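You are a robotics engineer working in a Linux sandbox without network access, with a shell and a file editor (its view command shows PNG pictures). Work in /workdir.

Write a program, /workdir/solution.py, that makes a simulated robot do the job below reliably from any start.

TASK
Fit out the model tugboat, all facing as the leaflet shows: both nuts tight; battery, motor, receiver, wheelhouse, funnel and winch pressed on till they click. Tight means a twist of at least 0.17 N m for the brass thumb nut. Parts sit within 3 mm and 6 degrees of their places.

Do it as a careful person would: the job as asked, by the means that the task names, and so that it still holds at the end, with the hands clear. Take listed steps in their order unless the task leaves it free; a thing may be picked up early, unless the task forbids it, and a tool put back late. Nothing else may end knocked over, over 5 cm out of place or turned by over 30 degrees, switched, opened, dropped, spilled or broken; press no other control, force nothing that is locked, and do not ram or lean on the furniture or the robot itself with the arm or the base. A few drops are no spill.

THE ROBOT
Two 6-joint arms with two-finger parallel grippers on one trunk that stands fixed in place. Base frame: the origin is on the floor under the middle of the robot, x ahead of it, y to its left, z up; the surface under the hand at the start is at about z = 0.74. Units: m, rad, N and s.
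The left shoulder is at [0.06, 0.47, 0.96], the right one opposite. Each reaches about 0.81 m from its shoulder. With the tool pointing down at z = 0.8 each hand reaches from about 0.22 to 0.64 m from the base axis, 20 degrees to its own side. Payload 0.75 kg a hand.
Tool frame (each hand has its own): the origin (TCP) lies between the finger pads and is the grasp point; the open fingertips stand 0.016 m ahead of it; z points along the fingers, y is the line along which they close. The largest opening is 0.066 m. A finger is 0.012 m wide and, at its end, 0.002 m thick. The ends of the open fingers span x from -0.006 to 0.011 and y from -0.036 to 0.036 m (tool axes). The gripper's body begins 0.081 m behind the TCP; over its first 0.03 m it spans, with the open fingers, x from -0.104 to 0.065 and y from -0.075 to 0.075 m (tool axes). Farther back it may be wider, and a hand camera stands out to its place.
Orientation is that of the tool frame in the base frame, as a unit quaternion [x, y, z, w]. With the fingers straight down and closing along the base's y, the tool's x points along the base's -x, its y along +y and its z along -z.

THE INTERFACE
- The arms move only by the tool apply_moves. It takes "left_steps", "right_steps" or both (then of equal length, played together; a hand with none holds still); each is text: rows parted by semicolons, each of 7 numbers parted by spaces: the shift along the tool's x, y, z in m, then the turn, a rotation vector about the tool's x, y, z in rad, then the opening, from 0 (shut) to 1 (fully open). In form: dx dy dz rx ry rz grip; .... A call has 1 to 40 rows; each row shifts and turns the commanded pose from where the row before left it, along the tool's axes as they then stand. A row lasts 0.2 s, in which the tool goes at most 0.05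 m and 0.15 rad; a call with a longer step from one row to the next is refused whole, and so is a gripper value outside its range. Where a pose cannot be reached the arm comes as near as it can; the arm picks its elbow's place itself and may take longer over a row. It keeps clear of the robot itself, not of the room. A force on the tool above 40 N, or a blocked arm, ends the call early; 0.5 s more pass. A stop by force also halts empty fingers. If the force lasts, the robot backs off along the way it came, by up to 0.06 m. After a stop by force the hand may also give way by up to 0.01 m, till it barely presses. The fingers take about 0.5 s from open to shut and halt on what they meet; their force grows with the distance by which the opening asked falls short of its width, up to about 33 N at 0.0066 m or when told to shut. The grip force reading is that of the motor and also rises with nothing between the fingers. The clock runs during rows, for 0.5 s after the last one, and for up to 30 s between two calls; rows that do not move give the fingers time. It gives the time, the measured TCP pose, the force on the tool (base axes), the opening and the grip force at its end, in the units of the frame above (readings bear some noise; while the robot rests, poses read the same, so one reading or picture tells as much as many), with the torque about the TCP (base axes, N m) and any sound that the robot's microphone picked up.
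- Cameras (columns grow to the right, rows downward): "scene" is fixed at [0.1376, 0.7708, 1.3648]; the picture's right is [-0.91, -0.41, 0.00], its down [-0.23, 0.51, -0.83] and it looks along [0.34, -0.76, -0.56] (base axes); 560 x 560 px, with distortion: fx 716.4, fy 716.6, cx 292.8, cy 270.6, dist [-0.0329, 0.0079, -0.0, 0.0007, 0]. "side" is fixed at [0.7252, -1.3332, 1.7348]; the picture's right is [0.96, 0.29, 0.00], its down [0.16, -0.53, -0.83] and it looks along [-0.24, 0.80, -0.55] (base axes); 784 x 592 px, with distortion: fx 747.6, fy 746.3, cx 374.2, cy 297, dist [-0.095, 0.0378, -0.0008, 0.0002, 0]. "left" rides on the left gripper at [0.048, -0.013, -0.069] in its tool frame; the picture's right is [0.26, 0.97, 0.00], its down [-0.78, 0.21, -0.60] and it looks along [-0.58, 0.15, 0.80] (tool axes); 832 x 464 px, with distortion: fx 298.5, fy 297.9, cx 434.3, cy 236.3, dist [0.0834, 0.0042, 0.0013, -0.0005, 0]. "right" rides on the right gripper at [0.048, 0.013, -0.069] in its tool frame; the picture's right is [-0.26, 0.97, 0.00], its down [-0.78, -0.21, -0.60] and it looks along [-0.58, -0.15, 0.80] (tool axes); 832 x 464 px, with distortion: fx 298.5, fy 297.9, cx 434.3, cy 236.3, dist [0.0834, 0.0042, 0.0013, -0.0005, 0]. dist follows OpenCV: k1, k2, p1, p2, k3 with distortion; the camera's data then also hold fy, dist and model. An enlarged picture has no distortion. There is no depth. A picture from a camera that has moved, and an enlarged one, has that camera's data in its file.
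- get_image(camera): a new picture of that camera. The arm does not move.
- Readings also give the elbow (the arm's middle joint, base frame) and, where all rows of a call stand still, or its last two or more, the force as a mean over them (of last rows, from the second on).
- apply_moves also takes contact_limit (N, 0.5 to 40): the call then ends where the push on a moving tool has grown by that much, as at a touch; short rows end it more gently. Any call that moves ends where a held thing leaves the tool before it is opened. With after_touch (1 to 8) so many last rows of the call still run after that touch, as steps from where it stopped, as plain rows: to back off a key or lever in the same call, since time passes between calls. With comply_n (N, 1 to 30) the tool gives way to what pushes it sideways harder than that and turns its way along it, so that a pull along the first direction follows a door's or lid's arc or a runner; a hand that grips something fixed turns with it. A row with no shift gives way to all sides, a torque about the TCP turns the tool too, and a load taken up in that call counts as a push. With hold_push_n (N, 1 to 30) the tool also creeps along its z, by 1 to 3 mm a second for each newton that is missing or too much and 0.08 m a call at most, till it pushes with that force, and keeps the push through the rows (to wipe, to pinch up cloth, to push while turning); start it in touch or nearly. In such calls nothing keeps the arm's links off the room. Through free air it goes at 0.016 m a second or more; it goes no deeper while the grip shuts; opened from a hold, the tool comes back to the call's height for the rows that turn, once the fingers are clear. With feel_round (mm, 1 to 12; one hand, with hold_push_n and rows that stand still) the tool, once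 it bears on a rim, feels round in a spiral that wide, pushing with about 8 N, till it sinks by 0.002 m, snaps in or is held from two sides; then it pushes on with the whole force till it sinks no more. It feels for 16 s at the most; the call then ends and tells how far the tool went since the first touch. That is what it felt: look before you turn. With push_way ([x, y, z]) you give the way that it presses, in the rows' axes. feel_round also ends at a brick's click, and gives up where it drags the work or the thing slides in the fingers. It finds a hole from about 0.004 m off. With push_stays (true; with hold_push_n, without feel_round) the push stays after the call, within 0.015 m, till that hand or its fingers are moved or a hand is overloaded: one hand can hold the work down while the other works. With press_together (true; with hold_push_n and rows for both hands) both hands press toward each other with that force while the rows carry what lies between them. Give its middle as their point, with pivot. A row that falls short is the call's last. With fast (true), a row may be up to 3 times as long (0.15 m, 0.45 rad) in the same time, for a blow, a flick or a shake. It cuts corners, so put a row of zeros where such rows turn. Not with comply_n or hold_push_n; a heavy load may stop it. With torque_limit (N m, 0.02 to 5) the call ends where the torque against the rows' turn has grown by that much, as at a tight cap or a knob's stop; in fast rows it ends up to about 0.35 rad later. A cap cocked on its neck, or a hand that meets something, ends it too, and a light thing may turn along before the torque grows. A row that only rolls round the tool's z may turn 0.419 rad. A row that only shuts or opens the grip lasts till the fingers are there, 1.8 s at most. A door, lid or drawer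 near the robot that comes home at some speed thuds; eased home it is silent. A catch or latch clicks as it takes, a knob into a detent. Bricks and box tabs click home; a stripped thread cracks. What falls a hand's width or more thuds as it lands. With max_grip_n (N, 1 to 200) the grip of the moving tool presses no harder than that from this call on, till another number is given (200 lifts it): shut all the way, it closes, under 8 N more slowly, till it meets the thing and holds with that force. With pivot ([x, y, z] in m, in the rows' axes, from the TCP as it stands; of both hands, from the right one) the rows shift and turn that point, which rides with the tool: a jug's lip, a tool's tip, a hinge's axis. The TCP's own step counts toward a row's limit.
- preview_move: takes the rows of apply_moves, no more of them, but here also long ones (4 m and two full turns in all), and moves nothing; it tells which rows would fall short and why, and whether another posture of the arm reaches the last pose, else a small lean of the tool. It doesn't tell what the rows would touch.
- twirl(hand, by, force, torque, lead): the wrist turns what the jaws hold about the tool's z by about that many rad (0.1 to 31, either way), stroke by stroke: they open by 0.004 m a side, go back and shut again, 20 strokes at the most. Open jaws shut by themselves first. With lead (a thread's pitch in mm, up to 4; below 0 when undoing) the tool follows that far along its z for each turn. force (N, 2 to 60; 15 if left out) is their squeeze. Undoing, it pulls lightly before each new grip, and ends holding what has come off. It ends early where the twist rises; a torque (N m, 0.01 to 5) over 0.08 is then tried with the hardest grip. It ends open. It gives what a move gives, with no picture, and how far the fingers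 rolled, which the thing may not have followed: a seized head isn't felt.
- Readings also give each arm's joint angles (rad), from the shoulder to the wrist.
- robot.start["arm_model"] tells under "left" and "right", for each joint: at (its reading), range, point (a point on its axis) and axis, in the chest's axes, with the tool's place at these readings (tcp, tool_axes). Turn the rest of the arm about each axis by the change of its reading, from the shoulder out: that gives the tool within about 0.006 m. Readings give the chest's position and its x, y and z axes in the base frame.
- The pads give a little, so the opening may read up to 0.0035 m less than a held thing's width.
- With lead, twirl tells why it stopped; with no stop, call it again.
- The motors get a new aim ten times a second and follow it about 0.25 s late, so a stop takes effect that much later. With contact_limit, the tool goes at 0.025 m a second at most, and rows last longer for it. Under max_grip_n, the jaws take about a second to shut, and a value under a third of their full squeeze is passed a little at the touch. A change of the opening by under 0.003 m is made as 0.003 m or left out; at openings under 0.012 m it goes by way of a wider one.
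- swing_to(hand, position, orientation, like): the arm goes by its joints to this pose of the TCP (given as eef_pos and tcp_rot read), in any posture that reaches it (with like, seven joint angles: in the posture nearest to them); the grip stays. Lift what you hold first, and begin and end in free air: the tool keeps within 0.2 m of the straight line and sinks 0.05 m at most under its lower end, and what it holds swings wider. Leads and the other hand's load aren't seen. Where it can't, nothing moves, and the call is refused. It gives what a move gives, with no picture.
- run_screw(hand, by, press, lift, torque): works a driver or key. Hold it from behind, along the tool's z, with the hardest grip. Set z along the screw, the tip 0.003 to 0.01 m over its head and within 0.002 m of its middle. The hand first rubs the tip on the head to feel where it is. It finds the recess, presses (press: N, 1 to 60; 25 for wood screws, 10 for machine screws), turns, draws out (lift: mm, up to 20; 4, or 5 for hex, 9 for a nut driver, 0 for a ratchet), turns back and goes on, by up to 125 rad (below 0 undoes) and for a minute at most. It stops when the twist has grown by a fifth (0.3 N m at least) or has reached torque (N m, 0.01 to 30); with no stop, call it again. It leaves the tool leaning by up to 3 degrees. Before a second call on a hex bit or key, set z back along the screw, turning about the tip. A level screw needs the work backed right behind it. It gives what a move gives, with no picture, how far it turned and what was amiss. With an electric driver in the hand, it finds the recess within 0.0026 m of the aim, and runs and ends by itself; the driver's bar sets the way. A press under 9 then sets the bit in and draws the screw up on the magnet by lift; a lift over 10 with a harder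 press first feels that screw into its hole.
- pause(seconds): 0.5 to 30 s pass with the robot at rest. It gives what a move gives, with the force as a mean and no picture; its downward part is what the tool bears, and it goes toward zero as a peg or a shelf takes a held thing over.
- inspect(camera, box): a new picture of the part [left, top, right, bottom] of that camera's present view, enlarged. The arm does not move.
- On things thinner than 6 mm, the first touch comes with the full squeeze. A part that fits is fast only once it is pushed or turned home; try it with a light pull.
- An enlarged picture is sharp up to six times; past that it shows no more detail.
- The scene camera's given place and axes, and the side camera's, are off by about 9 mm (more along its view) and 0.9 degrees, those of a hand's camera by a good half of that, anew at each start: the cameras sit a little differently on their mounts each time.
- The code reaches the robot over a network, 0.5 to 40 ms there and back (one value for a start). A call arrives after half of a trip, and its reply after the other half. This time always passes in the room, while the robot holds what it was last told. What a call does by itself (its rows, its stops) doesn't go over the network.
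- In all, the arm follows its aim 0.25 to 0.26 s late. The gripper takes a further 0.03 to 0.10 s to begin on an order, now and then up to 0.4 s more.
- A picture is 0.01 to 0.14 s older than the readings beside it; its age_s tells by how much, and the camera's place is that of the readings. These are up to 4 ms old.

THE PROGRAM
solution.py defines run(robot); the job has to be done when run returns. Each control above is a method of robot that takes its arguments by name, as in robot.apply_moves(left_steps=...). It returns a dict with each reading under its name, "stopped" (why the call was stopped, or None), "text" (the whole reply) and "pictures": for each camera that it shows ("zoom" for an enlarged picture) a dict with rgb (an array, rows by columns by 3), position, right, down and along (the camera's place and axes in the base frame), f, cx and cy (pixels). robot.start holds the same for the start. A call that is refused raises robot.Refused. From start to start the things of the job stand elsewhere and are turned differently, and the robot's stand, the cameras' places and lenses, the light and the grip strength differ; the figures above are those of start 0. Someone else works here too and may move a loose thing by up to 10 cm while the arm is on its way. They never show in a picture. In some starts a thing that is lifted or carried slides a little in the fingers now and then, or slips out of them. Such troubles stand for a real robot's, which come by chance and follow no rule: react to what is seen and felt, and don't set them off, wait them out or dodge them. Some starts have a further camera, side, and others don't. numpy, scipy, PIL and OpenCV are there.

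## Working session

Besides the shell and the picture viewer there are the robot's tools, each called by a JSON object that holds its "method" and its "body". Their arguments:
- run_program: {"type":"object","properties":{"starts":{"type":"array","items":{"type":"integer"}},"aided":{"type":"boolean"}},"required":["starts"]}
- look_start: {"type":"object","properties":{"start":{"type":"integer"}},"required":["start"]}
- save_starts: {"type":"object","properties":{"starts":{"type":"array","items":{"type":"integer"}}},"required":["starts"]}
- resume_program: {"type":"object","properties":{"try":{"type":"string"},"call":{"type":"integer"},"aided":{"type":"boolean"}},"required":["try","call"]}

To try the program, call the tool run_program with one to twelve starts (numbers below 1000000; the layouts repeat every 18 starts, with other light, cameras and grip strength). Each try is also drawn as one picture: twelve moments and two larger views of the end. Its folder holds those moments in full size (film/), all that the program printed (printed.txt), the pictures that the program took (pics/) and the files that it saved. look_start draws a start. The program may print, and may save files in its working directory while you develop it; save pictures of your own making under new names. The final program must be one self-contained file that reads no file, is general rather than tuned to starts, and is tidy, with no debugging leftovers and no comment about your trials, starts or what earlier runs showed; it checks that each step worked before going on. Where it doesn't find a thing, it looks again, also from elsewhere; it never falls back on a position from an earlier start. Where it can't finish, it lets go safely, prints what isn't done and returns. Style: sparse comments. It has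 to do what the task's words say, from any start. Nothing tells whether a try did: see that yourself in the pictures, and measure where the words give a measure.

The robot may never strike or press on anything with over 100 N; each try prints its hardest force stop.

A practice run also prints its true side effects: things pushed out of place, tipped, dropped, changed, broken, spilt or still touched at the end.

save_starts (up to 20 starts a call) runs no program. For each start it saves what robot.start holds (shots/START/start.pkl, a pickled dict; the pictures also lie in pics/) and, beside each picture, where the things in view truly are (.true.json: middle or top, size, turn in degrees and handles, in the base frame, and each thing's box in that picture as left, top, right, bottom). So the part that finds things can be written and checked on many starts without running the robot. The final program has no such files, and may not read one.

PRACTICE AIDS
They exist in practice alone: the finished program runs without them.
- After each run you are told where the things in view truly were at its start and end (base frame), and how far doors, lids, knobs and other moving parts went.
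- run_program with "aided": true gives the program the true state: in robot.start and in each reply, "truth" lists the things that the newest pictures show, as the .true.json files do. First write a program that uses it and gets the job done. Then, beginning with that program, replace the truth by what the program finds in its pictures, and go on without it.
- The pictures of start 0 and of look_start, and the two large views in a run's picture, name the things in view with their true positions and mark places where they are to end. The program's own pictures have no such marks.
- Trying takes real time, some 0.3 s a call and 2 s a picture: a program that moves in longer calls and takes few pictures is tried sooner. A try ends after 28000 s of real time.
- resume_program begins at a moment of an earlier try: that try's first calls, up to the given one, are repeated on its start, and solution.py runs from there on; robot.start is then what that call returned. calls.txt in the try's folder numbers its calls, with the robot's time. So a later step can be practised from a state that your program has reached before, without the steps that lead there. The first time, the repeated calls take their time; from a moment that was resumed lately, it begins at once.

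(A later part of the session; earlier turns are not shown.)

```bash
cd /workdir && cat src/j_plan.py
```

```text
# ---------------------------------------------------------------- grasps and ways

GAP = 4 * MM
PLATFORM_X, PLATFORM_Z = 0.168, 0.845
SKEWS = (0, -10, 10, -20, 20, -30, 30)
DETOUR = 4.0
YAWS = np.array([flat((0, 0, 0), yaw * DEG) for yaw in range(0, 360, 30)])


class Stuck(Trouble):
    pass


class Thing:
    """Its seat is its pose in the hull's axes once it is set in; it is done once it is also fast.
    A lost thing has to be looked for; a fallen one may lie any way up; it was missed where it was sought in vain.
    Give tells how much of the usual margins may be spent on getting at it."""

    seat, arm, missed, give, tries = None, None, (), 0.0, 0
    done = started = lost = fallen = False

    def __init__(self, kind, T):
        self.kind, self.model, self.T = kind, kind.model, T

    @property
    def tumbled(self):
        return self.T[2, 2] < np.cos(20 * DEG)

    @property
    def middle(self):
        return apply(self.T, self.kind.middle)


class Grasp:
    """A tool pose in a part's axes. A skewed one turns the part square as the fingers shut."""

    def __init__(self, kind, grip, turn, tilt, skew, turning):
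        way, width, (x, y, z), tip = grip
        depth = 1.5 if turning else z - tip
        if not turning:
            z = max(z, tip + depth * np.cos(tilt) + 5 * abs(np.sin(tilt)))
        self.contact, self.point = np.array([x, y, z]) * MM, shift(*(TIP - UP * depth * MM))
        self.T, self.square = (upright(self.contact, (way - 90) * DEG + turn + s, tilt) @ inv(self.point) for s in (skew, 0))
        self.width, self.tilt = width * MM, tilt
        self.opening = (width / np.cos(skew) + 18 * abs(np.tan(skew))) * MM + 2 * GAP
        if kind in SMALL:
            sound = abs(span(kind.model, self.square) - self.width) < 2.5 * MM
        else:
            sound = kind.model.room(apply(self.T, BODY_POINTS) - UP * 4 * MM).min() > 3 * MM
        self.cost = (skew / 0.2) ** 2 if sound and self.opening <= FULL_OPEN else np.inf


@functools.cache
def grasps(kind, skew=0, turning=False):
    """Turning grasps, for parts that have tumbled, come from all round."""
    return [Grasp(kind, grip, turn, tilt * DEG, skew * DEG, turning) for grip in kind.grips for turn in (0, np.pi)
            for tilt in (range(-175, 181, 5) if turning else (*range(-45, 46, 5), -42.5, 42.5, -47.5, 47.5))]


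def levelled(tools):
    """Tool poses swung about the fingertips till the fingers close on the level."""
    y = tools[..., :3, 1] * [1, 1, 0] + 1e-9
    x = np.cross(y, tools[..., :3, 2]) + 1e-18
    out = tools.copy()
    out[..., :3, :3] = np.stack([v / norm(v)[..., None] for v in (x, y, np.cross(x, y))], -1)
    out[..., :3, 3] += (tools - out)[..., :3, :3] @ TIP
    return out


class Planner:
    """Weighs the ways of moving one thing among the others."""

    def __init__(self, arms, table, thing, others):
        self.arms, self.table, self.thing, self.kind = arms, table, thing, thing.kind
        self.others = [other for other in others if thing.seat is None or other.seat is None]
        self.turning = thing.tumbled
        self.choice = grasps(self.kind, 0, self.turning)

    def room(self, tools, opening, load=np.zeros((0, 3))):
        """The least distance of the hand and the points of its load from all else, for each tool pose."""
        P = np.float32(np.vstack([load, hand_points(opening)]) @ tools[:, :3, :3].transpose(0, 2, 1) + tools[:, None, :3, 3])
        free = np.minimum(self.table.room(P) + 0.015 * self.thing.give, np.maximum(P[..., 0] - PLATFORM_X, P[..., 2] - PLATFORM_Z))
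        least = np.minimum(free.min(1), P[:, -len(BODY_POINTS):, 2].min(1) - TABLE - 6 * MM)
        least[P[..., 2].min(1) < TABLE + MM] = -1
        for other in self.others:
            if norm(tools[:, :2, 3] - other.T[:2, 3]).min() < other.kind.radius + 0.26:
                near = P[..., 2] < other.T[2, 3] + other.kind.height + 2 * MM
                near[near] = norm(P[near][:, :2] - other.T[:2, 3]) < other.kind.radius + 25 * MM
                np.minimum.at(least, np.nonzero(near)[0], other.model.room(apply(inv(other.T), P[near] - UP * 1.5 * MM)))
        return least

    def heights(self, arm, way):
        """How high the hand has to be on a way for it and its load to pass over everything."""
        levels = np.arange(TABLE + 0.02, TRAVEL + 0.03, 0.01)
        tools = np.repeat(way[:, None], len(levels), 1)
        tools[..., 2, 3] = levels - 16 * MM
        free = self.room(arm.chain.within(tools).reshape(-1, 4, 4), arm.width, apply(arm.grip, self.kind.shell))
        needed = np.where(free.reshape(len(way), -1) < 15 * MM, levels + 0.01, TABLE).max(1)
        needed = np.maximum(needed, np.maximum(np.r_[needed[1:], 0], np.r_[0, needed[:-1]]))
        return np.minimum(np.maximum.accumulate(needed), np.maximum.accumulate(needed[::-1])[::-1])

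    def judge(self, arm, choice, poses, give=0.0):
        """The cost of each grasp at each of the thing's poses; infinite where it cannot be had."""
        tools, give = poses[:, None] @ np.array([grasp.T for grasp in choice]), max(give, self.thing.give)
        askew, tilt = np.abs(tools[..., 2, 1]), np.arccos(np.clip(-tools[..., 2, 2], -1, 1))
        cost = np.array([grasp.cost for grasp in choice]) + (tilt / 0.6) ** 2 + (askew / 0.25) ** 2
        cost[(askew > 0.7) | (tilt > 1.05)] = np.inf
        openings = np.array([grasp.opening for grasp in choice])
        for opening in set(openings):
            which = tuple(np.argwhere(np.isfinite(cost) & (openings == opening)).T)
            T = levelled(tools[which])
            extra = 3 * np.exp(-np.maximum(arm.chain.slack(T), 0) / 0.02)
            extra[~(arm.chain.allows(T, give) & arm.chain.allows(raised(T, 0.05), give))] = np.inf
            left = np.flatnonzero(np.isfinite(extra))
            for k in range(0, len(left), 200):
                free = self.room(T[left[k:k + 200]], opening)
                extra[left[k:k + 200]] += np.where(free > -give * MM, 4 * np.exp(-np.maximum(free, 0) / 0.004), np.inf)
            cost[which] += extra
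        return cost

    def judge_seat(self, arm, choice, seat, give=0.0):
        """Parts are best pressed on straight from above, and nuts can only be turned so."""
        tilt = np.arccos(np.clip([-(seat @ grasp.T)[2, 2] for grasp in choice], -1, 1))
        return self.judge(arm, choice, seat @ self.kind.turns, give) + (tilt / (0.1 if self.kind is NUT else 0.2)) ** 2

    def spare(self, P):
        """How much bare table is left round each set of points."""
        return np.min([clearance(self.others, P), self.table.room(P), self.table.at(self.table.edge, P) + self.kind.radius / 8], (0, 2))

    def footprints(self, poses):
        corner, grid = self.thing.model.relief
        cells = np.argwhere(grid[::4, ::4, 1] < 2 * MM) * 4
        return level(corner[:2] + cells * MM, 2 * MM) @ poses[:, :3, :3].transpose(0, 2, 1) + poses[:, None, :3, 3]

    def stands(self, apart):
        """Level poses on the freest stretches of the table, by place and yaw."""
        P = plan_grid(0.012).reshape(-1, 3)
        P = P[(P[:, 0] > 0.235) & (P[:, 0] < 0.62) & (np.abs(P[:, 1]) < 0.42) & (self.table.at(self.table.edge, P) > 0.06)]
        rings = (np.vstack([circle(UP * 2 * MM, r * share) for share in (0.4, 1)]) for r in self.kind.radius + np.array([0, 0.024, 0.048]))
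        spare = np.array([self.spare(P[:, None] + ring).clip(0, 0.024) for ring in rings])
        places = []
        for i in np.argsort(-spare.sum(0)):
            if spare[0, i] > 9 * MM and all(norm(P[i] - p) > apart for p in places):
                places.append(P[i])
        return np.array([flat(p) @ YAWS for p in places]).reshape(-1, len(YAWS), 4, 4)

    def weigh(self, poses):
        self.poses = poses.reshape(-1, 4, 4)
        self.cost = np.array([self.judge(arm, self.choice, self.poses) for arm in self.arms])

    def onward(self):
        """For each arm and grasp: the least cost of setting the thing down, and of all that is left to do then."""
        return (self.cost + self.left[:, None]).min(1, initial=np.inf)

    def picks(self):
        """The cost of taking the thing as it lies, by arm, square grasp, skew and turn."""
        skews = SKEWS if self.kind in SMALL and not self.kind.round and not self.turning else (0,)
        cost = np.array([[self.judge(arm, grasps(self.kind, skew, self.turning), self.thing.T @ self.kind.turns)
                          for skew in skews] for arm in self.arms])
        return cost.transpose(0, 3, 1, 2)

    def choose(self, picks, onward):
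        total = picks + onward[:, :, None, None]
        arm, grasp, skew, turn = np.unravel_index(total.argmin(), total.shape)
        if np.isinf(total.min()):
            raise Stuck(f'no grasp on the {self.kind.name} leads on')
        chosen = grasps(self.kind, SKEWS[skew], self.turning)[grasp]
        log('plan', self.kind.name, self.arms[arm].side, 'w', round(chosen.width / MM), 'tilt', round(chosen.tilt / DEG), 'skew', SKEWS[skew], 'cost', round(picks[arm, grasp, skew, turn], 1), round(onward[arm, grasp], 1))
        self.thing.T = self.thing.T @ self.kind.turns[turn]
        self.chosen = grasp
        return self.arms[arm], chosen

    def toward(self, seat):
        """The arm and grasp with which to begin the way to a seat, if need be by way of stands on the table."""
        if self.turning:
            return self.toward_upright()
        picks = self.picks()
        onward = direct = np.array([self.judge_seat(arm, self.choice, seat).min(0) for arm in self.arms])
        self.weigh(np.zeros((0, 4, 4)))
        self.left = np.zeros(0)
        roundabout = (picks.min((2, 3)) + direct).min() > picks.min() + direct.min() + DETOUR
        if self.kind in SMALL and (roundabout or self.thing.fallen):
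            self.weigh(self.stands(0.034))
            for _ in range(3):
                left = (self.cost + onward[:, None]).min((0, 2)).reshape(-1, len(YAWS))
                self.left = DETOUR + (np.repeat(left.min(1), len(YAWS)) if self.kind.round else left.ravel())
                onward = np.minimum(direct, self.onward())
        return self.choose(picks, onward)

    def toward_upright(self):
        """The same for the way back onto the part's foot, a quarter turn at a time."""
        rests = [R for R in self.kind.rests if R[2, 2] > self.thing.T[2, 2] + 0.5 or R[2, :3] @ self.thing.T[2, :3] > 0.8]
        self.weigh(self.stands(0.09)[:8, :, None] @ np.array(rests))
        standing, height = self.poses[:, 2, 2] > 0.99, np.ptp(self.poses[:, 2, :3] @ self.kind.shell.T, axis=1)
        self.left = np.where(standing, 0, np.inf)
        for _ in range(4):
            self.left = np.where(standing, 0, DETOUR + 60 * height + (self.cost + self.onward()[:, None]).min((0, 2)))
        return self.choose(self.picks(), self.onward())

    def next_place(self, arm, seat):
        """Where to put the thing as it now sits in the fingers: a turn on its seat, or else a pose on the table."""
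        actual = copy.copy(arm.grasp)
        actual.T, actual.cost, actual.opening = inv(arm.grip), 0, actual.width + 2 * GAP
        direct = self.judge_seat(arm, [actual], seat, give=1.5)[:, 0] + (np.inf if self.turning else 0)
        misfit = np.array([norm(gap(grasp.T, actual.T) * [30, 30, 30, 1, 1, 1]) for grasp in self.choice])
        near = (misfit < misfit.min() + 0.25) | (np.arange(len(misfit)) == self.chosen)
        detour = self.cost[self.arms.index(arm)] + self.left[:, None] + np.where(near, 20 * (misfit - misfit.min()), np.inf)
        log('onward', round(direct.min(), 1), round(detour.min(initial=np.inf), 1), round(misfit.min(), 2))
        if direct.min() < detour.min(initial=np.inf):
            return self.kind.turns[direct.argmin()], None
        if np.isinf(detour).all():
            return None, arm.home
        place, grasp = np.unravel_index(detour.argmin(), detour.shape)
        T = self.poses[place] @ self.choice[grasp].T @ arm.grip
        return None, raised(T, TABLE - apply(T, self.kind.shell)[:, 2].min())

    def to_table(self, poses, costs):
        """The arm, grasp and pose for a move to one of the poses."""
        self.weigh(poses)
        self.left = costs
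        arm, grasp = self.choose(self.picks(), self.onward())
        return arm, grasp, poses[(self.cost[self.arms.index(arm), :, self.chosen] + costs).argmin()]
```

```bash
cd /workdir && cat src/k_scene.py
```

```text
# ---------------------------------------------------------------- what is known of the table

SURVEY = ((0.28, 0.1, 1.0, 0, 15), (0.3, 0.12, 0.98, -70, 10), (0.3, 0.0, 1.0, 0, 0), (0.42, 0.1, 1.0, -60, 10),
          (0.45, 0.1, 0.98, 60, 0), (0.5, 0.15, 1.0, 0, 20), (0.52, 0.2, 0.98, -90, 0), (0.52, 0.3, 1.0, 0, 15),
          (0.4, 0.3, 1.0, 0, 20), (0.3, 0.3, 1.0, 0, 10))
STILL = spread(1, 1, 1, 0.1, 0.1, 0.3)
LYING = spread(2.5, 2.5, 0.5, 0.3, 0.3, 4)
PERCHED = spread(3, 3, 4, 10, 10, 6)


def laid(T):
    return flat((*T[:2, 3], TABLE), yaw_of(T))


def rested(T):
    """The pose laid flat on the table, unless it is well above it."""
    return laid(T) if T[2, 3] < TABLE + 8 * MM else T


class Scene:
    def __init__(self, robot):
        self.robot = robot
        self.arms = [Arm(robot, side) for side in ('left', 'right')]
        self.sightings, self.things, self.busy = [], [], None

    def others(self, thing=None):
        return [other for other in self.things if other is not thing and not other.lost]

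    def park(self, arm):
        arm.travel(upright((0.27, np.sign(arm.chain.shoulder[1]) * 0.5, 1.02)))

    def use(self, arm):
        if arm is not self.busy:
            self.park(self.arms[arm is self.arms[0]])
            self.busy = arm

    def learn(self, view, place, found):
        self.sightings.append(Sighting(view.arm.calibration, view.q, place, found))
        adjust([arm.calibration for arm in self.arms], self.sightings)

    def survey(self):
        views = []
        for arm in self.arms:
            self.use(arm)
            side = np.sign(arm.chain.shoulder[1])
            for x, y, z, yaw, pitch in SURVEY:
                arm.travel(upright((x, side * y, z), side * yaw * DEG, pitch * DEG))
                views.append(arm.picture())
        return views

    def search(self, kind, pattern, views, height, foot=0.0):
        best = None
        for T in match(pattern, views, height, foot, keep=4):
            view = max(views, key=lambda v: visible(v, apply(T, kind.model.points[::10]))[1].sum())
            found = settle(kind.model, [view], inv(camera(view)) @ T, doubt(view, T, spread(3, 3, 1, 0.1, 0.1, 2)),
                           own_fingers(view))
            if best is None or found.support > best[0].support:
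                best = found, view, T
        return best

    def confirm(self, kind, place, view):
        found = settle(kind.model, [view], inv(camera(view)) @ place.T, doubt(view, place.T, STILL), own_fingers(view))
        if found.support > 0.35 and found.count > 40:
            self.learn(view, place, found)

    def calibrate(self, views):
        """Finds the deck and the hull, and from them where the hands and their cameras truly are."""
        P, deck = plan_grid(0.01), None

        def green(view):
            tone, weight = flatten(view, P)
            return weight.any() and ((greenness(tone, weight) > 0.5) * weight).sum()

        for arm in self.arms:
            own = sorted((v for v in views if v.arm is arm), key=green, reverse=True)
            self.learn(own[0], None, find_fingers(own))
            found, view, T = self.search(DECK, DECK_PATTERN, own[:1], PLATE_Z * MM)
            deck = deck or Place(T)
            self.learn(view, deck, found)
            for view in own[1:]:
                self.confirm(DECK, deck, view)
        found, best, T = self.search(HULL, HULL_PATTERN, views, RIM_Z * MM)
        hull = Place(T)
        self.learn(best, hull, found)
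        for view in views:
            if view is not best:
                self.confirm(HULL, hull, view)
        self.hull, self.deck = Thing(HULL, hull.T), Thing(DECK, deck.T)
        self.hull.seat = np.eye(4)
        self.things += [self.hull, self.deck]

    def look_at(self, spot, earlier=()):
        """A steep, clear view of a spot, from elsewhere than the earlier ones."""
        options = []
        for arm in self.arms:
            mount = arm.calibration.mount
            for yaw, pitch in itertools.product(range(0, 360, 20), range(-50, 21, 10)):
                T = upright((0, 0, 0), yaw * DEG, pitch * DEG)
                eye, sight = apply(T, mount[:3, 3]), T[:3, :3] @ mount[:3, :3] @ (0, -0.2, 1)
                T[:3, 3] = spot - eye + sight * (TRAVEL + eye[2] - spot[2]) / sight[2]
                eye += T[:3, 3]
                if arm.chain.allows(T):
                    back = inv(self.hull.T)
                    hidden = np.isfinite(HULL.model.entry(apply(back, eye), apply(back, spot[None]), 0.02)[0][0])
                    used = sum(np.exp(-norm(camera(view)[:3, 3] - eye) / 0.06) for view in earlier)
                    options.append((-sight[2] / norm(sight) - 0.3 * hidden - 0.3 * used + 0.03 * (arm is self.busy), arm, T))
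        if not options:
            raise Trouble('a place is out of sight')
        _, arm, T = max(options, key=lambda o: o[0])
        self.use(arm)
        arm.opening = FULL_OPEN
        arm.travel(T)
        view = arm.picture()
        view.spot = spot
        find_ground(view, self.others())
        return view

    def look_behind_hull(self, views):
        spots = [p for p in apply(self.hull.T, level(inset(OUTLINE, -45), 5) * MM) if p[0] > self.hull.T[0, 3] + 0.07]
        for _ in range(3):
            seen = sum(worth(view, np.array(spots), self.things)[1] for view in views)
            if seen.min() < 1.5:
                views.append(self.look_at(spots[seen.argmin()], views))

    def find_parts(self, views):
        """Finds every small part; doubtful ones get a closer look."""
        for view in views:
            find_ground(view, self.things)
        self.look_behind_hull(views)
        table = Table(views, self.things)
        found = recognise(views, table.spots, table, self.things)
        for _ in range(6):
            doubts = [rival for kind in SMALL for rival in self.doubtful(kind, len(kind.seats), found, views[len(SURVEY) * 2:])]
            if not doubts:
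                break
            spot = doubts[0][:3, 3]
            log('doubt', np.round(spot, 3))
            views.append(self.look_at(spot, views))
            found = [f for f in found if norm(f[2][:3, 3] - spot) > 0.04]
            found += recognise(views, table.spots[norm(table.spots - spot) < 0.03], table, self.things)
            found.sort(key=lambda f: -f[0])
        log('found', ' '.join(f'{kind.name[:3]}{score * 100:.0f}' for score, kind, _ in found))
        for kind in SMALL:
            self.things += [Thing(kind, T) for _, other, T in found if other is kind][:len(kind.seats)]
        self.table = Table(views, self.things)
        for kind in SMALL:
            for _ in range(len(kind.seats) - sum(thing.kind is kind for thing in self.things)):
                self.things.append(Thing(kind, shift(0.12, 0, 0) @ self.hull.T))
                self.things[-1].lost = True

    @staticmethod
    def doubtful(kind, count, found, looks):
        """Poses of the last part of a kind and of its rival, if it is close and they have had no look yet."""
        pair = [f for f in found if f[1] is kind][count - 1:count + 1]
        if len(pair) < 2 or pair[0][0] > pair[1][0] + 0.07:
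            return []
        return [T for _, _, T in pair if all(norm(look.spot - T[:3, 3]) > 0.03 for look in looks)]

    def in_sight(self, view, thing, T=None):
        """All that may hide a thing from the view, in the camera's axes."""
        back, spot = inv(camera(view)), (thing.T if T is None else T)[:2, 3]
        near = [other for other in self.others(thing) if norm(other.T[:2, 3] - spot) < other.kind.radius + thing.kind.radius + 0.13]
        return [(other.model, back @ other.T) for other in near] + own_fingers(view)

    def locate(self, view, thing, cov):
        found = settle(thing.model, [view], inv(camera(view)) @ thing.T, doubt(view, thing.T, cov), self.in_sight(view, thing))
        log('locate', thing.kind.name, round(found.support, 2), found.count, fm(gap(thing.T, camera(view) @ found.T)))
        return found

    def ground(self, P, thing):
        """The points P, moved up or down to the table, the deck or the boat."""
        P, eye = level(P[:, :2], TABLE), P.mean(0) + UP * 100
        under = [other for other in self.others(thing) if other.kind is DECK or other.seat is not None]
        share = np.min([np.ones(len(P))] + [o.model.entry(apply(inv(o.T), eye), apply(inv(o.T), P))[0] for o in under], 0)
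        return P + (1 - share[:, None]) * (eye - P)

    def seek(self, thing, views, spots, count):
        """The likeliest pose of a small part near the spots, and how well it shows."""
        kind, others, results = thing.kind, self.others(thing), [(0.0, thing.T)]
        guesses = guess_poses(kind, 9 if thing.fallen else 1, views, self.ground(spots, thing), others, count)
        if not thing.lost:
            rest = (kind.rests[:, 2, :3] @ thing.T[2, :3]).argmax()
            guesses.append((rest, rested(thing.T @ inv(kind.rests[rest]))))
        for rest, T in guesses:
            model, scores = kind.resting[rest], []
            for view in sorted(views, key=lambda view: worth(view, apply(T, model.points), others)[1].mean())[-2:]:
                around, cov = self.in_sight(view, thing, T), LYING if T[2, 3] < TABLE + 4 * MM else PERCHED
                found = settle(model, [view], inv(camera(view)) @ T, doubt(view, T, cov), around)
                scores.append(found.support / 2 + resemblance(view, model, found.T, kind.size + 7 * MM, around))
            T = camera(view) @ found.T @ kind.rests[rest]
            doubts = sum(norm(spot - apply(T, kind.middle)) < 0.025 for spot in thing.missed)
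            results.append((np.mean(scores) - 0.1 * doubts + 0.02 * (kind.unlike(T, thing.T) < 1) + 0.02 * (rest == 0), T))
        log('seek', kind.name, ' '.join('%.2f/%.0f' % (s, np.arccos(min(T[2, 2], 1)) / DEG) for s, T in sorted(results, key=lambda r: -r[0])[:5]))
        return max(results, key=lambda result: result[0])
```

```bash
cd /workdir && cat src/l_hands.py
```

```text
# ---------------------------------------------------------------- taking and placing

NUDGED = spread(4, 4, 0.7, 0.2, 0.2, 1.5)
GRIPPED = spread(0.7, 0.7, 0.2, 0.6, 0.6, 1)
SLID = spread(3, 3, 3, 5, 5, 5)
SEATED = spread(1.5, 1.5, 1.5, 2, 2, 2)
ON_STUD = spread(0.6, 0.6, 3, 0.5, 0.5, 0.1)
TWIST = 0.25


def overlap(thing, tool):
    """How far the fingertips reach down past a thing's top."""
    return apply(thing.T, thing.kind.shell)[:, 2].max() - apply(tool, TIP)[2] + 5 * MM * abs(tool[2, 0])


class Hands(Scene):
    def planner(self, thing):
        return Planner(self.arms, self.table, thing, self.others(thing))

    def move_boat(self, T):
        for thing in self.things:
            if thing.seat is not None:
                thing.T = T @ thing.seat

    def see_boat(self, view, cov=NUDGED):
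        self.move_boat(laid(self.hull.T))
        base = self.hull if self.deck.seat is None else self.deck
        found = self.locate(view, base, cov)
        if found.support < 0.4:
            raise Lost(self.hull)
        self.move_boat(camera(view) @ found.T @ inv(base.seat))

    def see_lying(self, view, thing):
        if thing.seat is not None:
            return self.see_boat(view)
        if thing.kind is DECK:
            thing.T = rested(thing.T)
            found = self.locate(view, thing, NUDGED if thing.T[2, 3] < TABLE + MM else PERCHED)
            sure, T = found.support > 0.35, camera(view) @ found.T
        else:
            find_ground(view, self.others())
            spots = thing.middle + level(np.indices((16, 16)).reshape(2, -1).T - 7.5, 0) * 2 * MM
            score, T = self.seek(thing, [view], spots, 12 if thing.fallen else 3)
            sure = score > 0.4
        if not sure:
            thing.missed = (*thing.missed, thing.middle)
            raise Lost(thing)
        thing.T = T

    def find_part(self, thing, views, spot, radius):
        others = self.others(thing)
        for view in views:
            find_ground(view, others)
        P = plan_grid(CELL)
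        share, seen = clutter_map(views, others)
        boat = clearance([self.hull, self.deck], P + UP * 2 * MM) < 0.02
        odd = (share > 0.55) & (seen > 0.02) & (clearance(others, P + UP * 2 * MM) > 4 * MM)
        spots = P[(boat | broad(odd, 0.009)) & (norm(P - spot) < radius) & (self.table.edge > 0) & (self.table.other > 0)]
        score, T = self.seek(thing, views, spots, 14) if len(spots) else (0, None)
        return T if score > (0.64 if radius < 1 else 0.5) else None

    def find_boat(self, thing, views):
        """The pose of the hull or the loose deck; a fallen deck may lie on the hull."""
        base = self.deck if self.deck.seat is not None else thing
        pattern, height = (DECK_PATTERN, PLATE_Z) if base is self.deck else (HULL_PATTERN, RIM_Z)
        feet = [base.seat[2, 3]] if base.seat is not None else [0, 0.04, 0.088] if base.fallen else [0]
        found, view, _ = max((self.search(base.kind, pattern, views, height * MM, foot) for foot in feet),
                             key=lambda result: result[0].support)
        log('again', found.support, found.count)
        if found.support > 0.45:
            return camera(view) @ found.T @ inv(np.eye(4) if base.seat is None else base.seat)

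    def find_again(self, thing):
        """Looks for a thing round the place where it was last known, then over the whole table."""
        spot, views = laid(thing.T)[:3, 3], []
        for radius in (0.11, 0.2, 1.0):
            if radius < 1:
                for _ in range(2):
                    views.append(self.look_at(spot, views))
            else:
                views += self.survey()
                self.look_behind_hull(views)
            T = self.find_part(thing, views, spot, radius) if thing.kind in SMALL else self.find_boat(thing, views)
            if T is not None:
                thing.T, thing.lost = T, False
                return self.move_boat(self.hull.T)
        raise Stuck(f'the {thing.kind.name} is not to be found')

    def see_held(self, view):
        """Measures how the held part sits in the fingers."""
        arm, thing = view.arm, view.arm.held
        mount = arm.calibration.mount
        firm, slid = (settle(thing.model, [view], inv(mount) @ grip, cov, self.in_sight(view, thing))
                      for grip, cov in ((arm.first_grip, GRIPPED), (arm.grip, SLID)))
        log('held', thing.kind.name, round(firm.support, 2), firm.count, fm(gap(arm.first_grip, mount @ firm.T)), 'slid', round(slid.support, 2), slid.count, fm(gap(arm.first_grip, mount @ slid.T)))
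        arm.grip = mount @ firm.T
        if slid.support > firm.support + 0.07:
            arm.grip = arm.first_grip = mount @ slid.T
        thing.T = arm.T @ arm.grip

    def approach(self, arm, thing, grasp):
        """Hovers over a thing; False if it turns out to lie otherwise than was planned for."""
        self.use(arm)
        planned, goal = thing.T, levelled(thing.T @ grasp.T)
        arm.opening = min(grasp.opening + 16 * MM, FULL_OPEN)
        arm.travel(raised(goal, overlap(thing, goal) + 25 * MM))
        view = arm.picture()
        self.see_lying(view, thing)
        show(self, view, 'lying', [thing])
        thing.T = min(thing.T @ thing.kind.turns, key=lambda T: norm(gap(planned, T)[3:]))
        off = gap(planned, thing.T)
        return norm(off[:3]) < 9 * MM and norm(off[3:]) < 14 * DEG

    def take(self, arm, thing, grasp, planner):
        goal, wide = levelled(thing.T @ grasp.T), min(grasp.opening + 8 * MM, FULL_OPEN)
        arm.opening = wide if planner.room(goal[None], wide)[0] > 3 * MM else grasp.opening
        arm.lower(goal, grasp.point, 1.8 * MM, overlap(thing, goal))
        arm.open(0)
        log('shut', arm.width, grasp.width, fm(gap(goal, arm.T)))
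        if abs(arm.width + MM - grasp.width) > 3.5 * MM:
            arm.open(grasp.opening)
            arm.rise(0.05)
            raise Trouble(f'the fingers missed the {thing.kind.name}')
        grip = inv(arm.T) @ thing.T
        R = turn_onto(grip[:3, :3] @ grasp.square[:3, 1], (0, 1, 0)) @ grip[:3, :3]
        arm.grip = arm.first_grip = pose(R, apply(grip, grasp.contact) * [1, 0, 1] - R @ grasp.contact)
        arm.held, arm.grasp, arm.home = thing, grasp, thing.T
        thing.fallen = thing.tumbled

    def lift(self, arm):
        arm.rise(0.03)
        view = arm.picture()
        self.see_held(view)
        show(self, view, 'held', [arm.held])

    def carry(self, arm, T):
        arm.travel(T @ inv(arm.grip), functools.partial(self.planner(arm.held).heights, arm), 0.022)

    def let_go(self, arm):
        arm.held.T, arm.held = arm.T @ arm.grip, None
        arm.open(arm.grasp.width + 2 * GAP)
        arm.rise(0.05)

    def set_down(self, arm, T):
        self.carry(arm, raised(T, 0.025))
        arm.lower(raised(T, 2 * MM) @ inv(arm.grip), arm.grip, 3 * MM)
        arm.push(2, rest=4)
        log('set', fm(gap(T, arm.T @ arm.grip)), arm.force)
        arm.held.give, arm.held.missed = 0.0, ()
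        self.let_go(arm)

    def drag(self, arm, way):
        """Slides the held boat over the table."""
        start = arm.T
        arm.play([arm.unstick()], rest=0)
        for share in np.minimum(np.arange(1, norm(way) / 0.025 + 3) * 0.025 / norm(way), 1):
            left = (shift(*way * share) @ start - arm.T)[:3, 3] * [1, 1, 0.5]
            log('   drag', np.round(left / MM, 1), arm.force)
            if norm(left) > 4 * MM and not arm.play(line(arm.aim, shift(*left) @ arm.aim, 0.006)):
                break
        self.move_boat(laid(arm.T @ arm.grip @ inv(arm.held.seat)))

    def hover(self, arm, seat):
        """Carries the held part to just over its seat, and measures both."""
        kind = arm.held.kind
        heights = [kind.depth + 14 * MM]
        if seat[2, 3] < RIM_Z * MM:
            heights.insert(0, (STUD_TOP + 10) * MM - seat[2, 3])
        for height in heights:
            if height is heights[0]:
                self.carry(arm, raised(self.hull.T @ seat, height))
            else:
                arm.descend(raised(self.hull.T @ seat, height) @ inv(arm.grip))
            view = arm.picture()
            self.see_held(view)
            if kind is not DECK:
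                self.see_boat(view)
            show(self, view, 'hover', [arm.held, self.hull if self.deck.seat is None else self.deck])

    def insert(self, arm, seat):
        """Sets the held part onto its seat, feeling for it if need be; tells whether it sank in."""
        kind, goal = arm.held.kind, self.hull.T @ seat

        def on_rim():
            log('at', fm(gap(goal, arm.held.T)), arm.force)
            return gap(goal, arm.held.T)[2] > kind.depth - 1.4 * MM and not arm.snapped

        arm.snapped = False
        arm.lower(raised(goal, kind.depth + 2 * MM) @ inv(arm.grip), arm.grip, 0.6 * MM)
        on_rim()
        arm.push(3, rest=5)
        if on_rim():
            arm.push(5, feel_round=4)
        return not on_rim()

    def press(self, arm, forces=(14, 22, 27)):
        for force in forces:
            if not arm.snapped:
                arm.push(force, rest=6)
                log('pressed', force, np.round(arm.T[:3, 3] / MM, 1), arm.force)
        arm.push(2, rest=5)

    def press_from_above(self, thing):
        """Presses a part home with the shut fingertips."""
        arm = thing.arm
        goal = pose(self.hull.T[:3, :3] @ thing.tool[:3, :3], apply(thing.T, thing.kind.crown)) @ shift(*-TIP)
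        arm.opening, arm.snapped = 0, False
        arm.travel(raised(goal, 0.025), lambda way: 0)
        arm.lower(raised(goal, 3 * MM), shift(*TIP), 1.5 * MM)
        self.press(arm, (4, 14, 22, 27, 30))
        arm.rise(0.05)
        arm.open(0.04)

    def grip_nut(self, nut, roll):
        """Takes a new grip on a nut on its stud; tells how high it stands."""
        arm = nut.arm
        arm.open(0.034)
        if arm.T[2, 3] < nut.T[2, 3] + 0.022:
            arm.rise(0.012)
        arm.roll(roll - arm.q[5])
        view = arm.picture()
        self.see_boat(view)
        nut.T = raised(nut.T, 4 * MM)
        found = self.locate(view, nut, ON_STUD)
        seat = self.hull.T @ nut.seat
        height = np.clip(gap(seat, camera(view) @ found.T)[2], 0, NUT.depth)
        nut.T = raised(seat, height)
        arm.lower(plumb(arm.T, apply(nut.T, UP * (TIP[2] + 8 * MM))), np.eye(4), 1.4 * MM)
        arm.open(0)
        log('nut', round(height / MM, 1), 'width', arm.width, np.round(apply(inv(arm.T), seat[:3, 3]) / MM, 1))
        if abs(arm.width - 0.024) > 2 * MM:
            gone = arm.width < 0.02 and found.support < 0.3
            arm.open(0.034)
            if gone:
                nut.seat, nut.started = None, False
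                raise Lost(nut)
            raise Trouble('the fingers missed the thumb nut')
        return height

    def tighten(self, nut):
        """Runs a nut down stroke by stroke. The last turns are short, as slipping pads walk off it."""
        arm, snug = nut.arm, False
        for _ in range(20):
            height = self.grip_nut(nut, np.clip(arm.q[5], -2.3, 2.3) if snug else -2.77)
            if not snug:
                snug = not arm.roll(5.55, torque_limit=0.13)
                continue
            arm.roll(0.4, torque_limit=TWIST)
            twist = -np.dot(arm.reply[arm.side + '_torque'], arm.read[:3, 2])
            log('TIGHT', arm.reply['stopped'], round(twist, 3))
            snug = twist > 0.09
            if 'torque' in str(arm.reply['stopped']) or twist > TWIST:
                nut.done, snug = height < 3.5 * MM, False
                if nut.done:
                    break
                arm.roll(-2.7 - arm.q[5])
        arm.open(0.034)
        arm.rise(0.05)

    def inspect_seat(self, arm, thing):
        """Whether the part lies in its seat; a nut may stand higher."""
        view = arm.picture()
        if thing.kind is DECK:
            thing.T = self.hull.T @ thing.seat
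        else:
            self.see_boat(view)
        seat = thing.T = raised(thing.T, 7 * MM * (thing.kind is NUT))
        found = self.locate(view, thing, SEATED)
        thing.T = camera(view) @ found.T
        show(self, view, 'seated', [thing, self.hull])
        off = gap(seat, thing.T)
        return found.support > 0.25 and norm(off[:3]) < 3 * MM and norm(off[3:]) < 6 * DEG
```

```bash
cd /workdir && cat src/m_job.py src/z_run.py; cat dev/full.py dev/harness.py
```

```text
# ---------------------------------------------------------------- the job

NEAR = 0.372
ALL_SEATS = np.array([raised(seat, kind.height / 2) for kind in KINDS for seat in kind.seats])


class Job(Hands):
    def ease(self, T):
        """By how much the hardest seat of a hull at T is within reach from straight above."""
        tools = np.array([upright(p) for p in (T @ ALL_SEATS)[:, :3, 3]])
        return np.max([arm.chain.slack(raised(tools, 0.05)) for arm in self.arms], 0).min()

    def free_way(self, *ignored):
        """How the hull can be drawn toward the robot."""
        planner = self.planner(self.hull)
        planner.others = [other for other in planner.others if other not in ignored]
        steps = np.arange(0, max(self.hull.T[0, 3] - NEAR, 0) + MM, 4 * MM)
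        spare = planner.spare(planner.footprints(np.array([shift(-d, 0, 0) @ laid(self.hull.T) for d in steps])))
        free = np.logical_and.accumulate(spare >= min(9 * MM, spare[0] - MM))
        return np.array([-steps[free].max(), 0, 0])

    def clear_deck(self):
        """Lays the loose deck along the table's edge."""
        planner, T = self.planner(self.deck), laid(self.deck.T)
        square = yaw_of(T) + wrap(2 * (yaw_of(self.hull.T) - yaw_of(T))) / 2
        poses = np.array([flat((x, T[1, 3] + y, TABLE), yaw) for x in np.arange(0.243, T[0, 3], 0.005)
                          for y in np.arange(-0.06, 0.061, 0.02) for yaw in (yaw_of(T), square)]).reshape(-1, 4, 4)
        poses = poses[planner.spare(planner.footprints(poses)) > 5 * MM] if len(poses) else poses
        front = np.array([apply(S, DECK.model.points)[:, 0].max() for S in (T, *poses)])
        if front.min() < front[0] - 0.01:
            arm, grasp, place = planner.to_table(poses, 150 * front[1:] + 10 * np.abs(poses[:, 1, 3] - T[1, 3]))
            if self.approach(arm, self.deck, grasp):
                self.take(arm, self.deck, grasp, planner)
                self.lift(arm)
                self.set_down(arm, place)
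                self.see_lying(arm.picture(), self.deck)

    def make_room(self):
        """Draws the hull into easy reach, as far as the other things let it."""
        way = self.free_way()
        if self.deck.seat is None and self.ease(shift(*way) @ self.hull.T) < 0.012 and self.free_way(self.deck)[0] < way[0] - 0.012:
            self.clear_deck()
            way = self.free_way()
        if norm(way) > (0.03 if self.ease(self.hull.T) > 0.012 else 0.01):
            log('room', np.round(way, 3), round(self.ease(self.hull.T), 3), round(self.ease(shift(*way) @ self.hull.T), 3))
            handle = self.hull if self.deck.seat is None else self.deck
            planner = self.planner(handle)
            arm, grasp, _ = planner.to_table((shift(*way) @ handle.T)[None], np.zeros(1))
            if self.approach(arm, handle, grasp):
                self.take(arm, handle, grasp, planner)
                self.drag(arm, way)
                self.let_go(arm)
                self.see_boat(arm.picture(), NUDGED * 4)

    def choose(self, kind, seat):
        """Of the loose parts of a kind, the one that lies most toward this seat's end or side."""
        loose = [thing for thing in self.things if thing.kind is kind and thing.seat is None]
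        toward = self.hull.T[:3, :3] @ (seat - np.mean(kind.seats, 0))[:3, 3]
        return max(loose, key=lambda thing: thing.T[:3, 3] @ toward)

    def advance(self, thing, seat):
        """Takes a part one move nearer to its seat."""
        planner = self.planner(thing)
        arm, grasp = planner.toward(laid(self.hull.T) @ seat)
        if thing.kind is DECK:
            self.use(arm)
            arm.opening = FULL_OPEN
            arm.travel(raised(self.hull.T @ seat @ grasp.T, 0.04))
            self.see_boat(arm.picture())
        if not self.approach(arm, thing, grasp):
            return
        self.take(arm, thing, grasp, planner)
        self.lift(arm)
        turn, place = planner.next_place(arm, self.hull.T @ seat)
        if turn is None:
            return self.set_down(arm, place)
        seat = seat @ turn
        for _ in range(4):
            self.hover(arm, seat)
            checkpoint(self, 'over', thing, seat, arm)
            if self.insert(arm, seat):
                self.press(arm, (14, 22, 27) if thing.kind.clicks else (4,))
                thing.seat, thing.arm, thing.tool = seat, arm, inv(self.hull.T) @ arm.T
                thing.done = arm.snapped and thing.kind.clicks
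                self.let_go(arm)
                return
            arm.rise(0.04)
        thing.fallen = True

    def fasten(self, thing):
        """Checks a part that was set in, and presses or screws it home. One that sits badly counts as loose again."""
        arm, kind = thing.arm, thing.kind
        self.use(arm)
        arm.opening = max(arm.opening, 0.034)
        over = raised(self.hull.T @ thing.tool, 0.045)
        if norm(gap(over, arm.T)[:3]) > 0.02:
            arm.travel(over)
        thing.tries += 1
        placed = thing.started or self.inspect_seat(arm, thing)
        if kind.clicks:
            self.press_from_above(thing)
            thing.done = arm.snapped
        elif kind is not NUT:
            thing.done = placed or thing.tries > 2
        elif placed or thing.tries > 2:
            thing.started = True
            return self.tighten(thing)
        if not thing.done:
            thing.seat, thing.fallen = None, True

    def free_hands(self):
        for arm in self.arms:
            if arm.held and arm.held.seat is None:
                self.set_down(arm, arm.home)
            elif arm.held:
                self.let_go(arm)

    def fit(self, kind, seat):
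        thing, why = self.choose(kind, seat), 'it does not go in'
        for _ in range(30):
            try:
                self.free_hands()
                for other in self.things:
                    if other.lost and (other is thing or other.kind not in SMALL):
                        self.find_again(other)
                if thing.seat is None:
                    self.make_room()
                    self.advance(thing, seat)
                else:
                    self.fasten(thing)
                if thing.done:
                    return self.move_boat(self.hull.T)
            except Trouble as trouble:
                log(type(trouble).__name__.upper(), trouble)
                why = str(trouble)
                if isinstance(trouble, Lost):
                    trouble.thing.lost = True
                    trouble.thing.fallen |= trouble.thing.kind in SMALL
                if isinstance(trouble, Stuck):
                    thing.give += 1.5
                if thing.give > 3:
                    break
        raise Trouble(f'the {kind.name} could not be fitted: {why}')

    def prepare(self):
        views = self.survey()
        self.calibrate(views)
        self.find_parts(views)

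    def withdraw(self):
        """Lets go of what is held and takes both hands clear."""
        for _ in range(3):
            with contextlib.suppress(Trouble, self.robot.Refused):
                self.free_hands()
                for arm in self.arms:
                    self.park(arm)
                return

    def undone(self):
        return [kind.name for kind in KINDS if sum(t.kind is kind and t.done for t in self.things) < len(kind.seats)]



def run(robot):
    job = Job(robot)
    try:
        job.prepare()
        for kind in KINDS:
            for seat in kind.seats:
                job.fit(kind, seat)
    except (Trouble, robot.Refused) as trouble:
        print('Stopped:', trouble)
    job.withdraw()
    print('Not fitted: ' + ', '.join(job.undone()) if job.undone() else 'The tugboat is fitted out.')

import sys; sys.path.insert(0,'/workdir/dev')
from harness import *
def run(robot):
    openlog(); job=Job(Proxy(robot)); job.prepare(); save(job,'found')
    try: steps(job,KINDS)
    except Trouble as e: log('GAVE UP',e); print('GAVE UP',e)
    job.withdraw(); log('undone',job.undone(),'t',round(time.time()-T0)); print('undone',job.undone())
from lib import *
import lib,os,json,io
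NAMES=dict(bar=BAR,pack=BATTERY,motor=MOTOR,servo=SERVO,receiver=RECEIVER,deck=DECK,nut=NUT,wheelhouse=WHEELHOUSE,funnel=FUNNEL,winch=WINCH,hull=HULL)
SHIFT={'hull':.0044,'deck':.0044,'motor':-.006}
def truth_things(k):
    out={}
    for f in glob.glob(f'/workdir/shots/{k%18}/pics/*.true.json'):
        for t in json.load(open(f))['things']: out[(t['name'],*t['centre'])]=t
    L=[]
    for t in out.values():
        n=t['name'].split()[-1]; T=flat((*t['centre'][:2],.74),t['yaw']*DEG)
        if 'crown' in t['name'] or n not in NAMES:
            s=np.array(t['size'])*500; L.append(Thing(Kind('other',Model(paint(WOOD,box(-s[0],s[0],-s[1],s[1],0,2*s[2]))),[],0,[]),T)); continue
        L.append(Thing(NAMES[n],T@shift(SHIFT.get(n,0),0,0)))
    return L
def start_no(): return int(os.path.basename(os.getcwd()).split('start')[1].split('_')[0])
class Proxy:
    def __init__(s,robot,n=0): s.robot,s.n,s.start,s.Refused,s.rec=robot,n,robot.start,robot.Refused,[]
    def __getattr__(s,name):
        f=getattr(s.robot,name)
        def call(**k):
            try: s.n+=1; r=f(**k)
            except s.Refused as e: log('  REFUSED',name,e); raise
            extra=[l for l in r.get('text','').split('\n') if 'out of reach' in l or not l.startswith(('left','right','chest','clock','truth','stops so'))] if name not in('get_image','inspect') else []
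            if r.get('stopped') or extra: log(f'  #{s.n}',name,{a:b for a,b in k.items() if 'steps' not in a and a not in('position','orientation','push_way')},'|',' '.join(extra)[:400])
            if name=='get_image' and 'truth' in r: s.truth=r['truth']
            return r
        return call
SHARED={f'{k.name}':k for k in NAMES.values()}; SHARED.update({f'm{k.name}':k.model for k in NAMES.values()})
def save(job,name):
    ids={id(v):k for k,v in SHARED.items()}; ids[id(job.robot)]='robot'
    class P(pickle.Pickler):
        def persistent_id(s,o): return ids.get(id(o))
    for a in job.arms: a.reply={k:v for k,v in a.reply.items() if k!='pictures'}
    job.views=None
    with open(f'{name}.pkl','wb') as f: P(f).dump((job.robot.n,job))
    log('== checkpoint',name,'call',job.robot.n)
def load(path,robot=None):
    px=Proxy(robot) if robot else None
    class U(pickle.Unpickler):
        def persistent_load(s,k): return px if k=='robot' else SHARED[k]
    n,job=U(open(path,'rb')).load()
    if px: px.n=n
    for a in getattr(job,'arms',None) or job[0].arms:
        if not hasattr(a.chain,'zero'): a.chain.limits[4,0]=.2; a.chain.moving=np.arange(7)!=2; a.chain.sense=np.ones(6) if a.side=='right' else np.array([-1,1,1,-1,1,-1.]); a.chain.zero=np.array([0,1.373,.197,0,0,0])
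    return job
def openlog(): lib.LOGF[0]=open('log.txt','w')
def aid(job,k):
    L=truth_things(k); H=[t for t in L if t.kind is HULL][0]; off=shift(*(job.hull.T[:3,3]-H.T[:3,3]))
    for t in L:
        if t.kind not in(HULL,DECK): t.T=off@t.T; job.things.append(t)
def _vget(s): return {k:v for k,v in s.__dict__.items() if k not in('blurs','fields','tone','relative','clutter')}
View.__getstate__=_vget
def _cp(job,name,thing,seat,arm):
    job.now=(thing,seat,arm); save(job,f'{name}_{job.robot.n}')
lib.CHECK[0]=_cp
def true_rel(job,kind):
    L=getattr(job.robot,'truth',[]); L=L['things'] if isinstance(L,dict) else L
    H=[t for t in L if t['name'].endswith('hull')]
    if not H: return
    H=flat((*H[0]['centre'][:2],.74),H[0]['yaw']*DEG)@shift(.0044,0,0)
    for t in L:
        n=t['name'].split()[-1]
        if NAMES.get(n) is kind and 'crown' not in t['name']:
            T=inv(H)@flat((*t['centre'][:2],t['foot_top_z'][0]),t['yaw']*DEG)@shift(SHIFT.get(n,0),0,0); s=min(kind.seats,key=lambda s:norm((s-T)[:3,3]))
            if norm((s-T)[:3,3])<.05: log('TRUE',kind.name,fm(gap(s,T))[[0,1,2,5]],'tilt',t['tilt'])
def steps(job,kinds):
    for kind in kinds:
        for seat in kind.seats:
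            if any(t.kind is kind and t.seat is not None and norm((t.seat-seat)[:3,3])<.01 for t in job.things): continue
            log('=====',kind.name,'call',job.robot.n,'t',round(time.time()-T0)); job.fit(kind,seat); true_rel(job,kind); save(job,f'done_{job.robot.n}')
T0=time.time()
def truth_now(job):
    L=getattr(job.robot,'truth',[]); return L['things'] if isinstance(L,dict) else L
def dump(name,obj,job):
    ids={id(v):k for k,v in SHARED.items()}; ids[id(job.robot)]='robot'
    class P(pickle.Pickler):
        def persistent_id(s,o): return ids.get(id(o))
    for a in job.arms: a.reply={k:v for k,v in a.reply.items() if k!='pictures'}
    with open(f'{name}.pkl','wb') as f: P(f).dump((job.robot.n,obj))
def drop(job,thing,p,h,rng):
    """practice only: let a part fall from h over p"""
    pl=job.planner(thing); pl.choice=grasps(thing.kind,0,pl.turning)
    poses=shift(*p)@raised(YAWS,h+.03)
    arm,grasp,T=pl.to_table(poses,rng.random(12))
    if not job.approach(arm,thing,grasp): log('off')
    job.take(arm,thing,grasp,pl); job.lift(arm)
    tool=raised(T,-.03)@inv(arm.grip)
    for _ in range(30):
        S=pose(rot(rng.normal(size=3)*[.45,.45,.3])@tool[:3,:3],tool[:3,3])
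        if arm.chain.allows(S) and pl.room(S[None],.05,apply(arm.grip,thing.kind.shell))[0]>.003: tool=S; break
    job.carry(arm,tool@arm.grip); thing.T=arm.T@arm.grip; arm.held=None; thing.fallen=True; arm.open(.066); job.robot.pause(seconds=2); arm.rise(.04)
```

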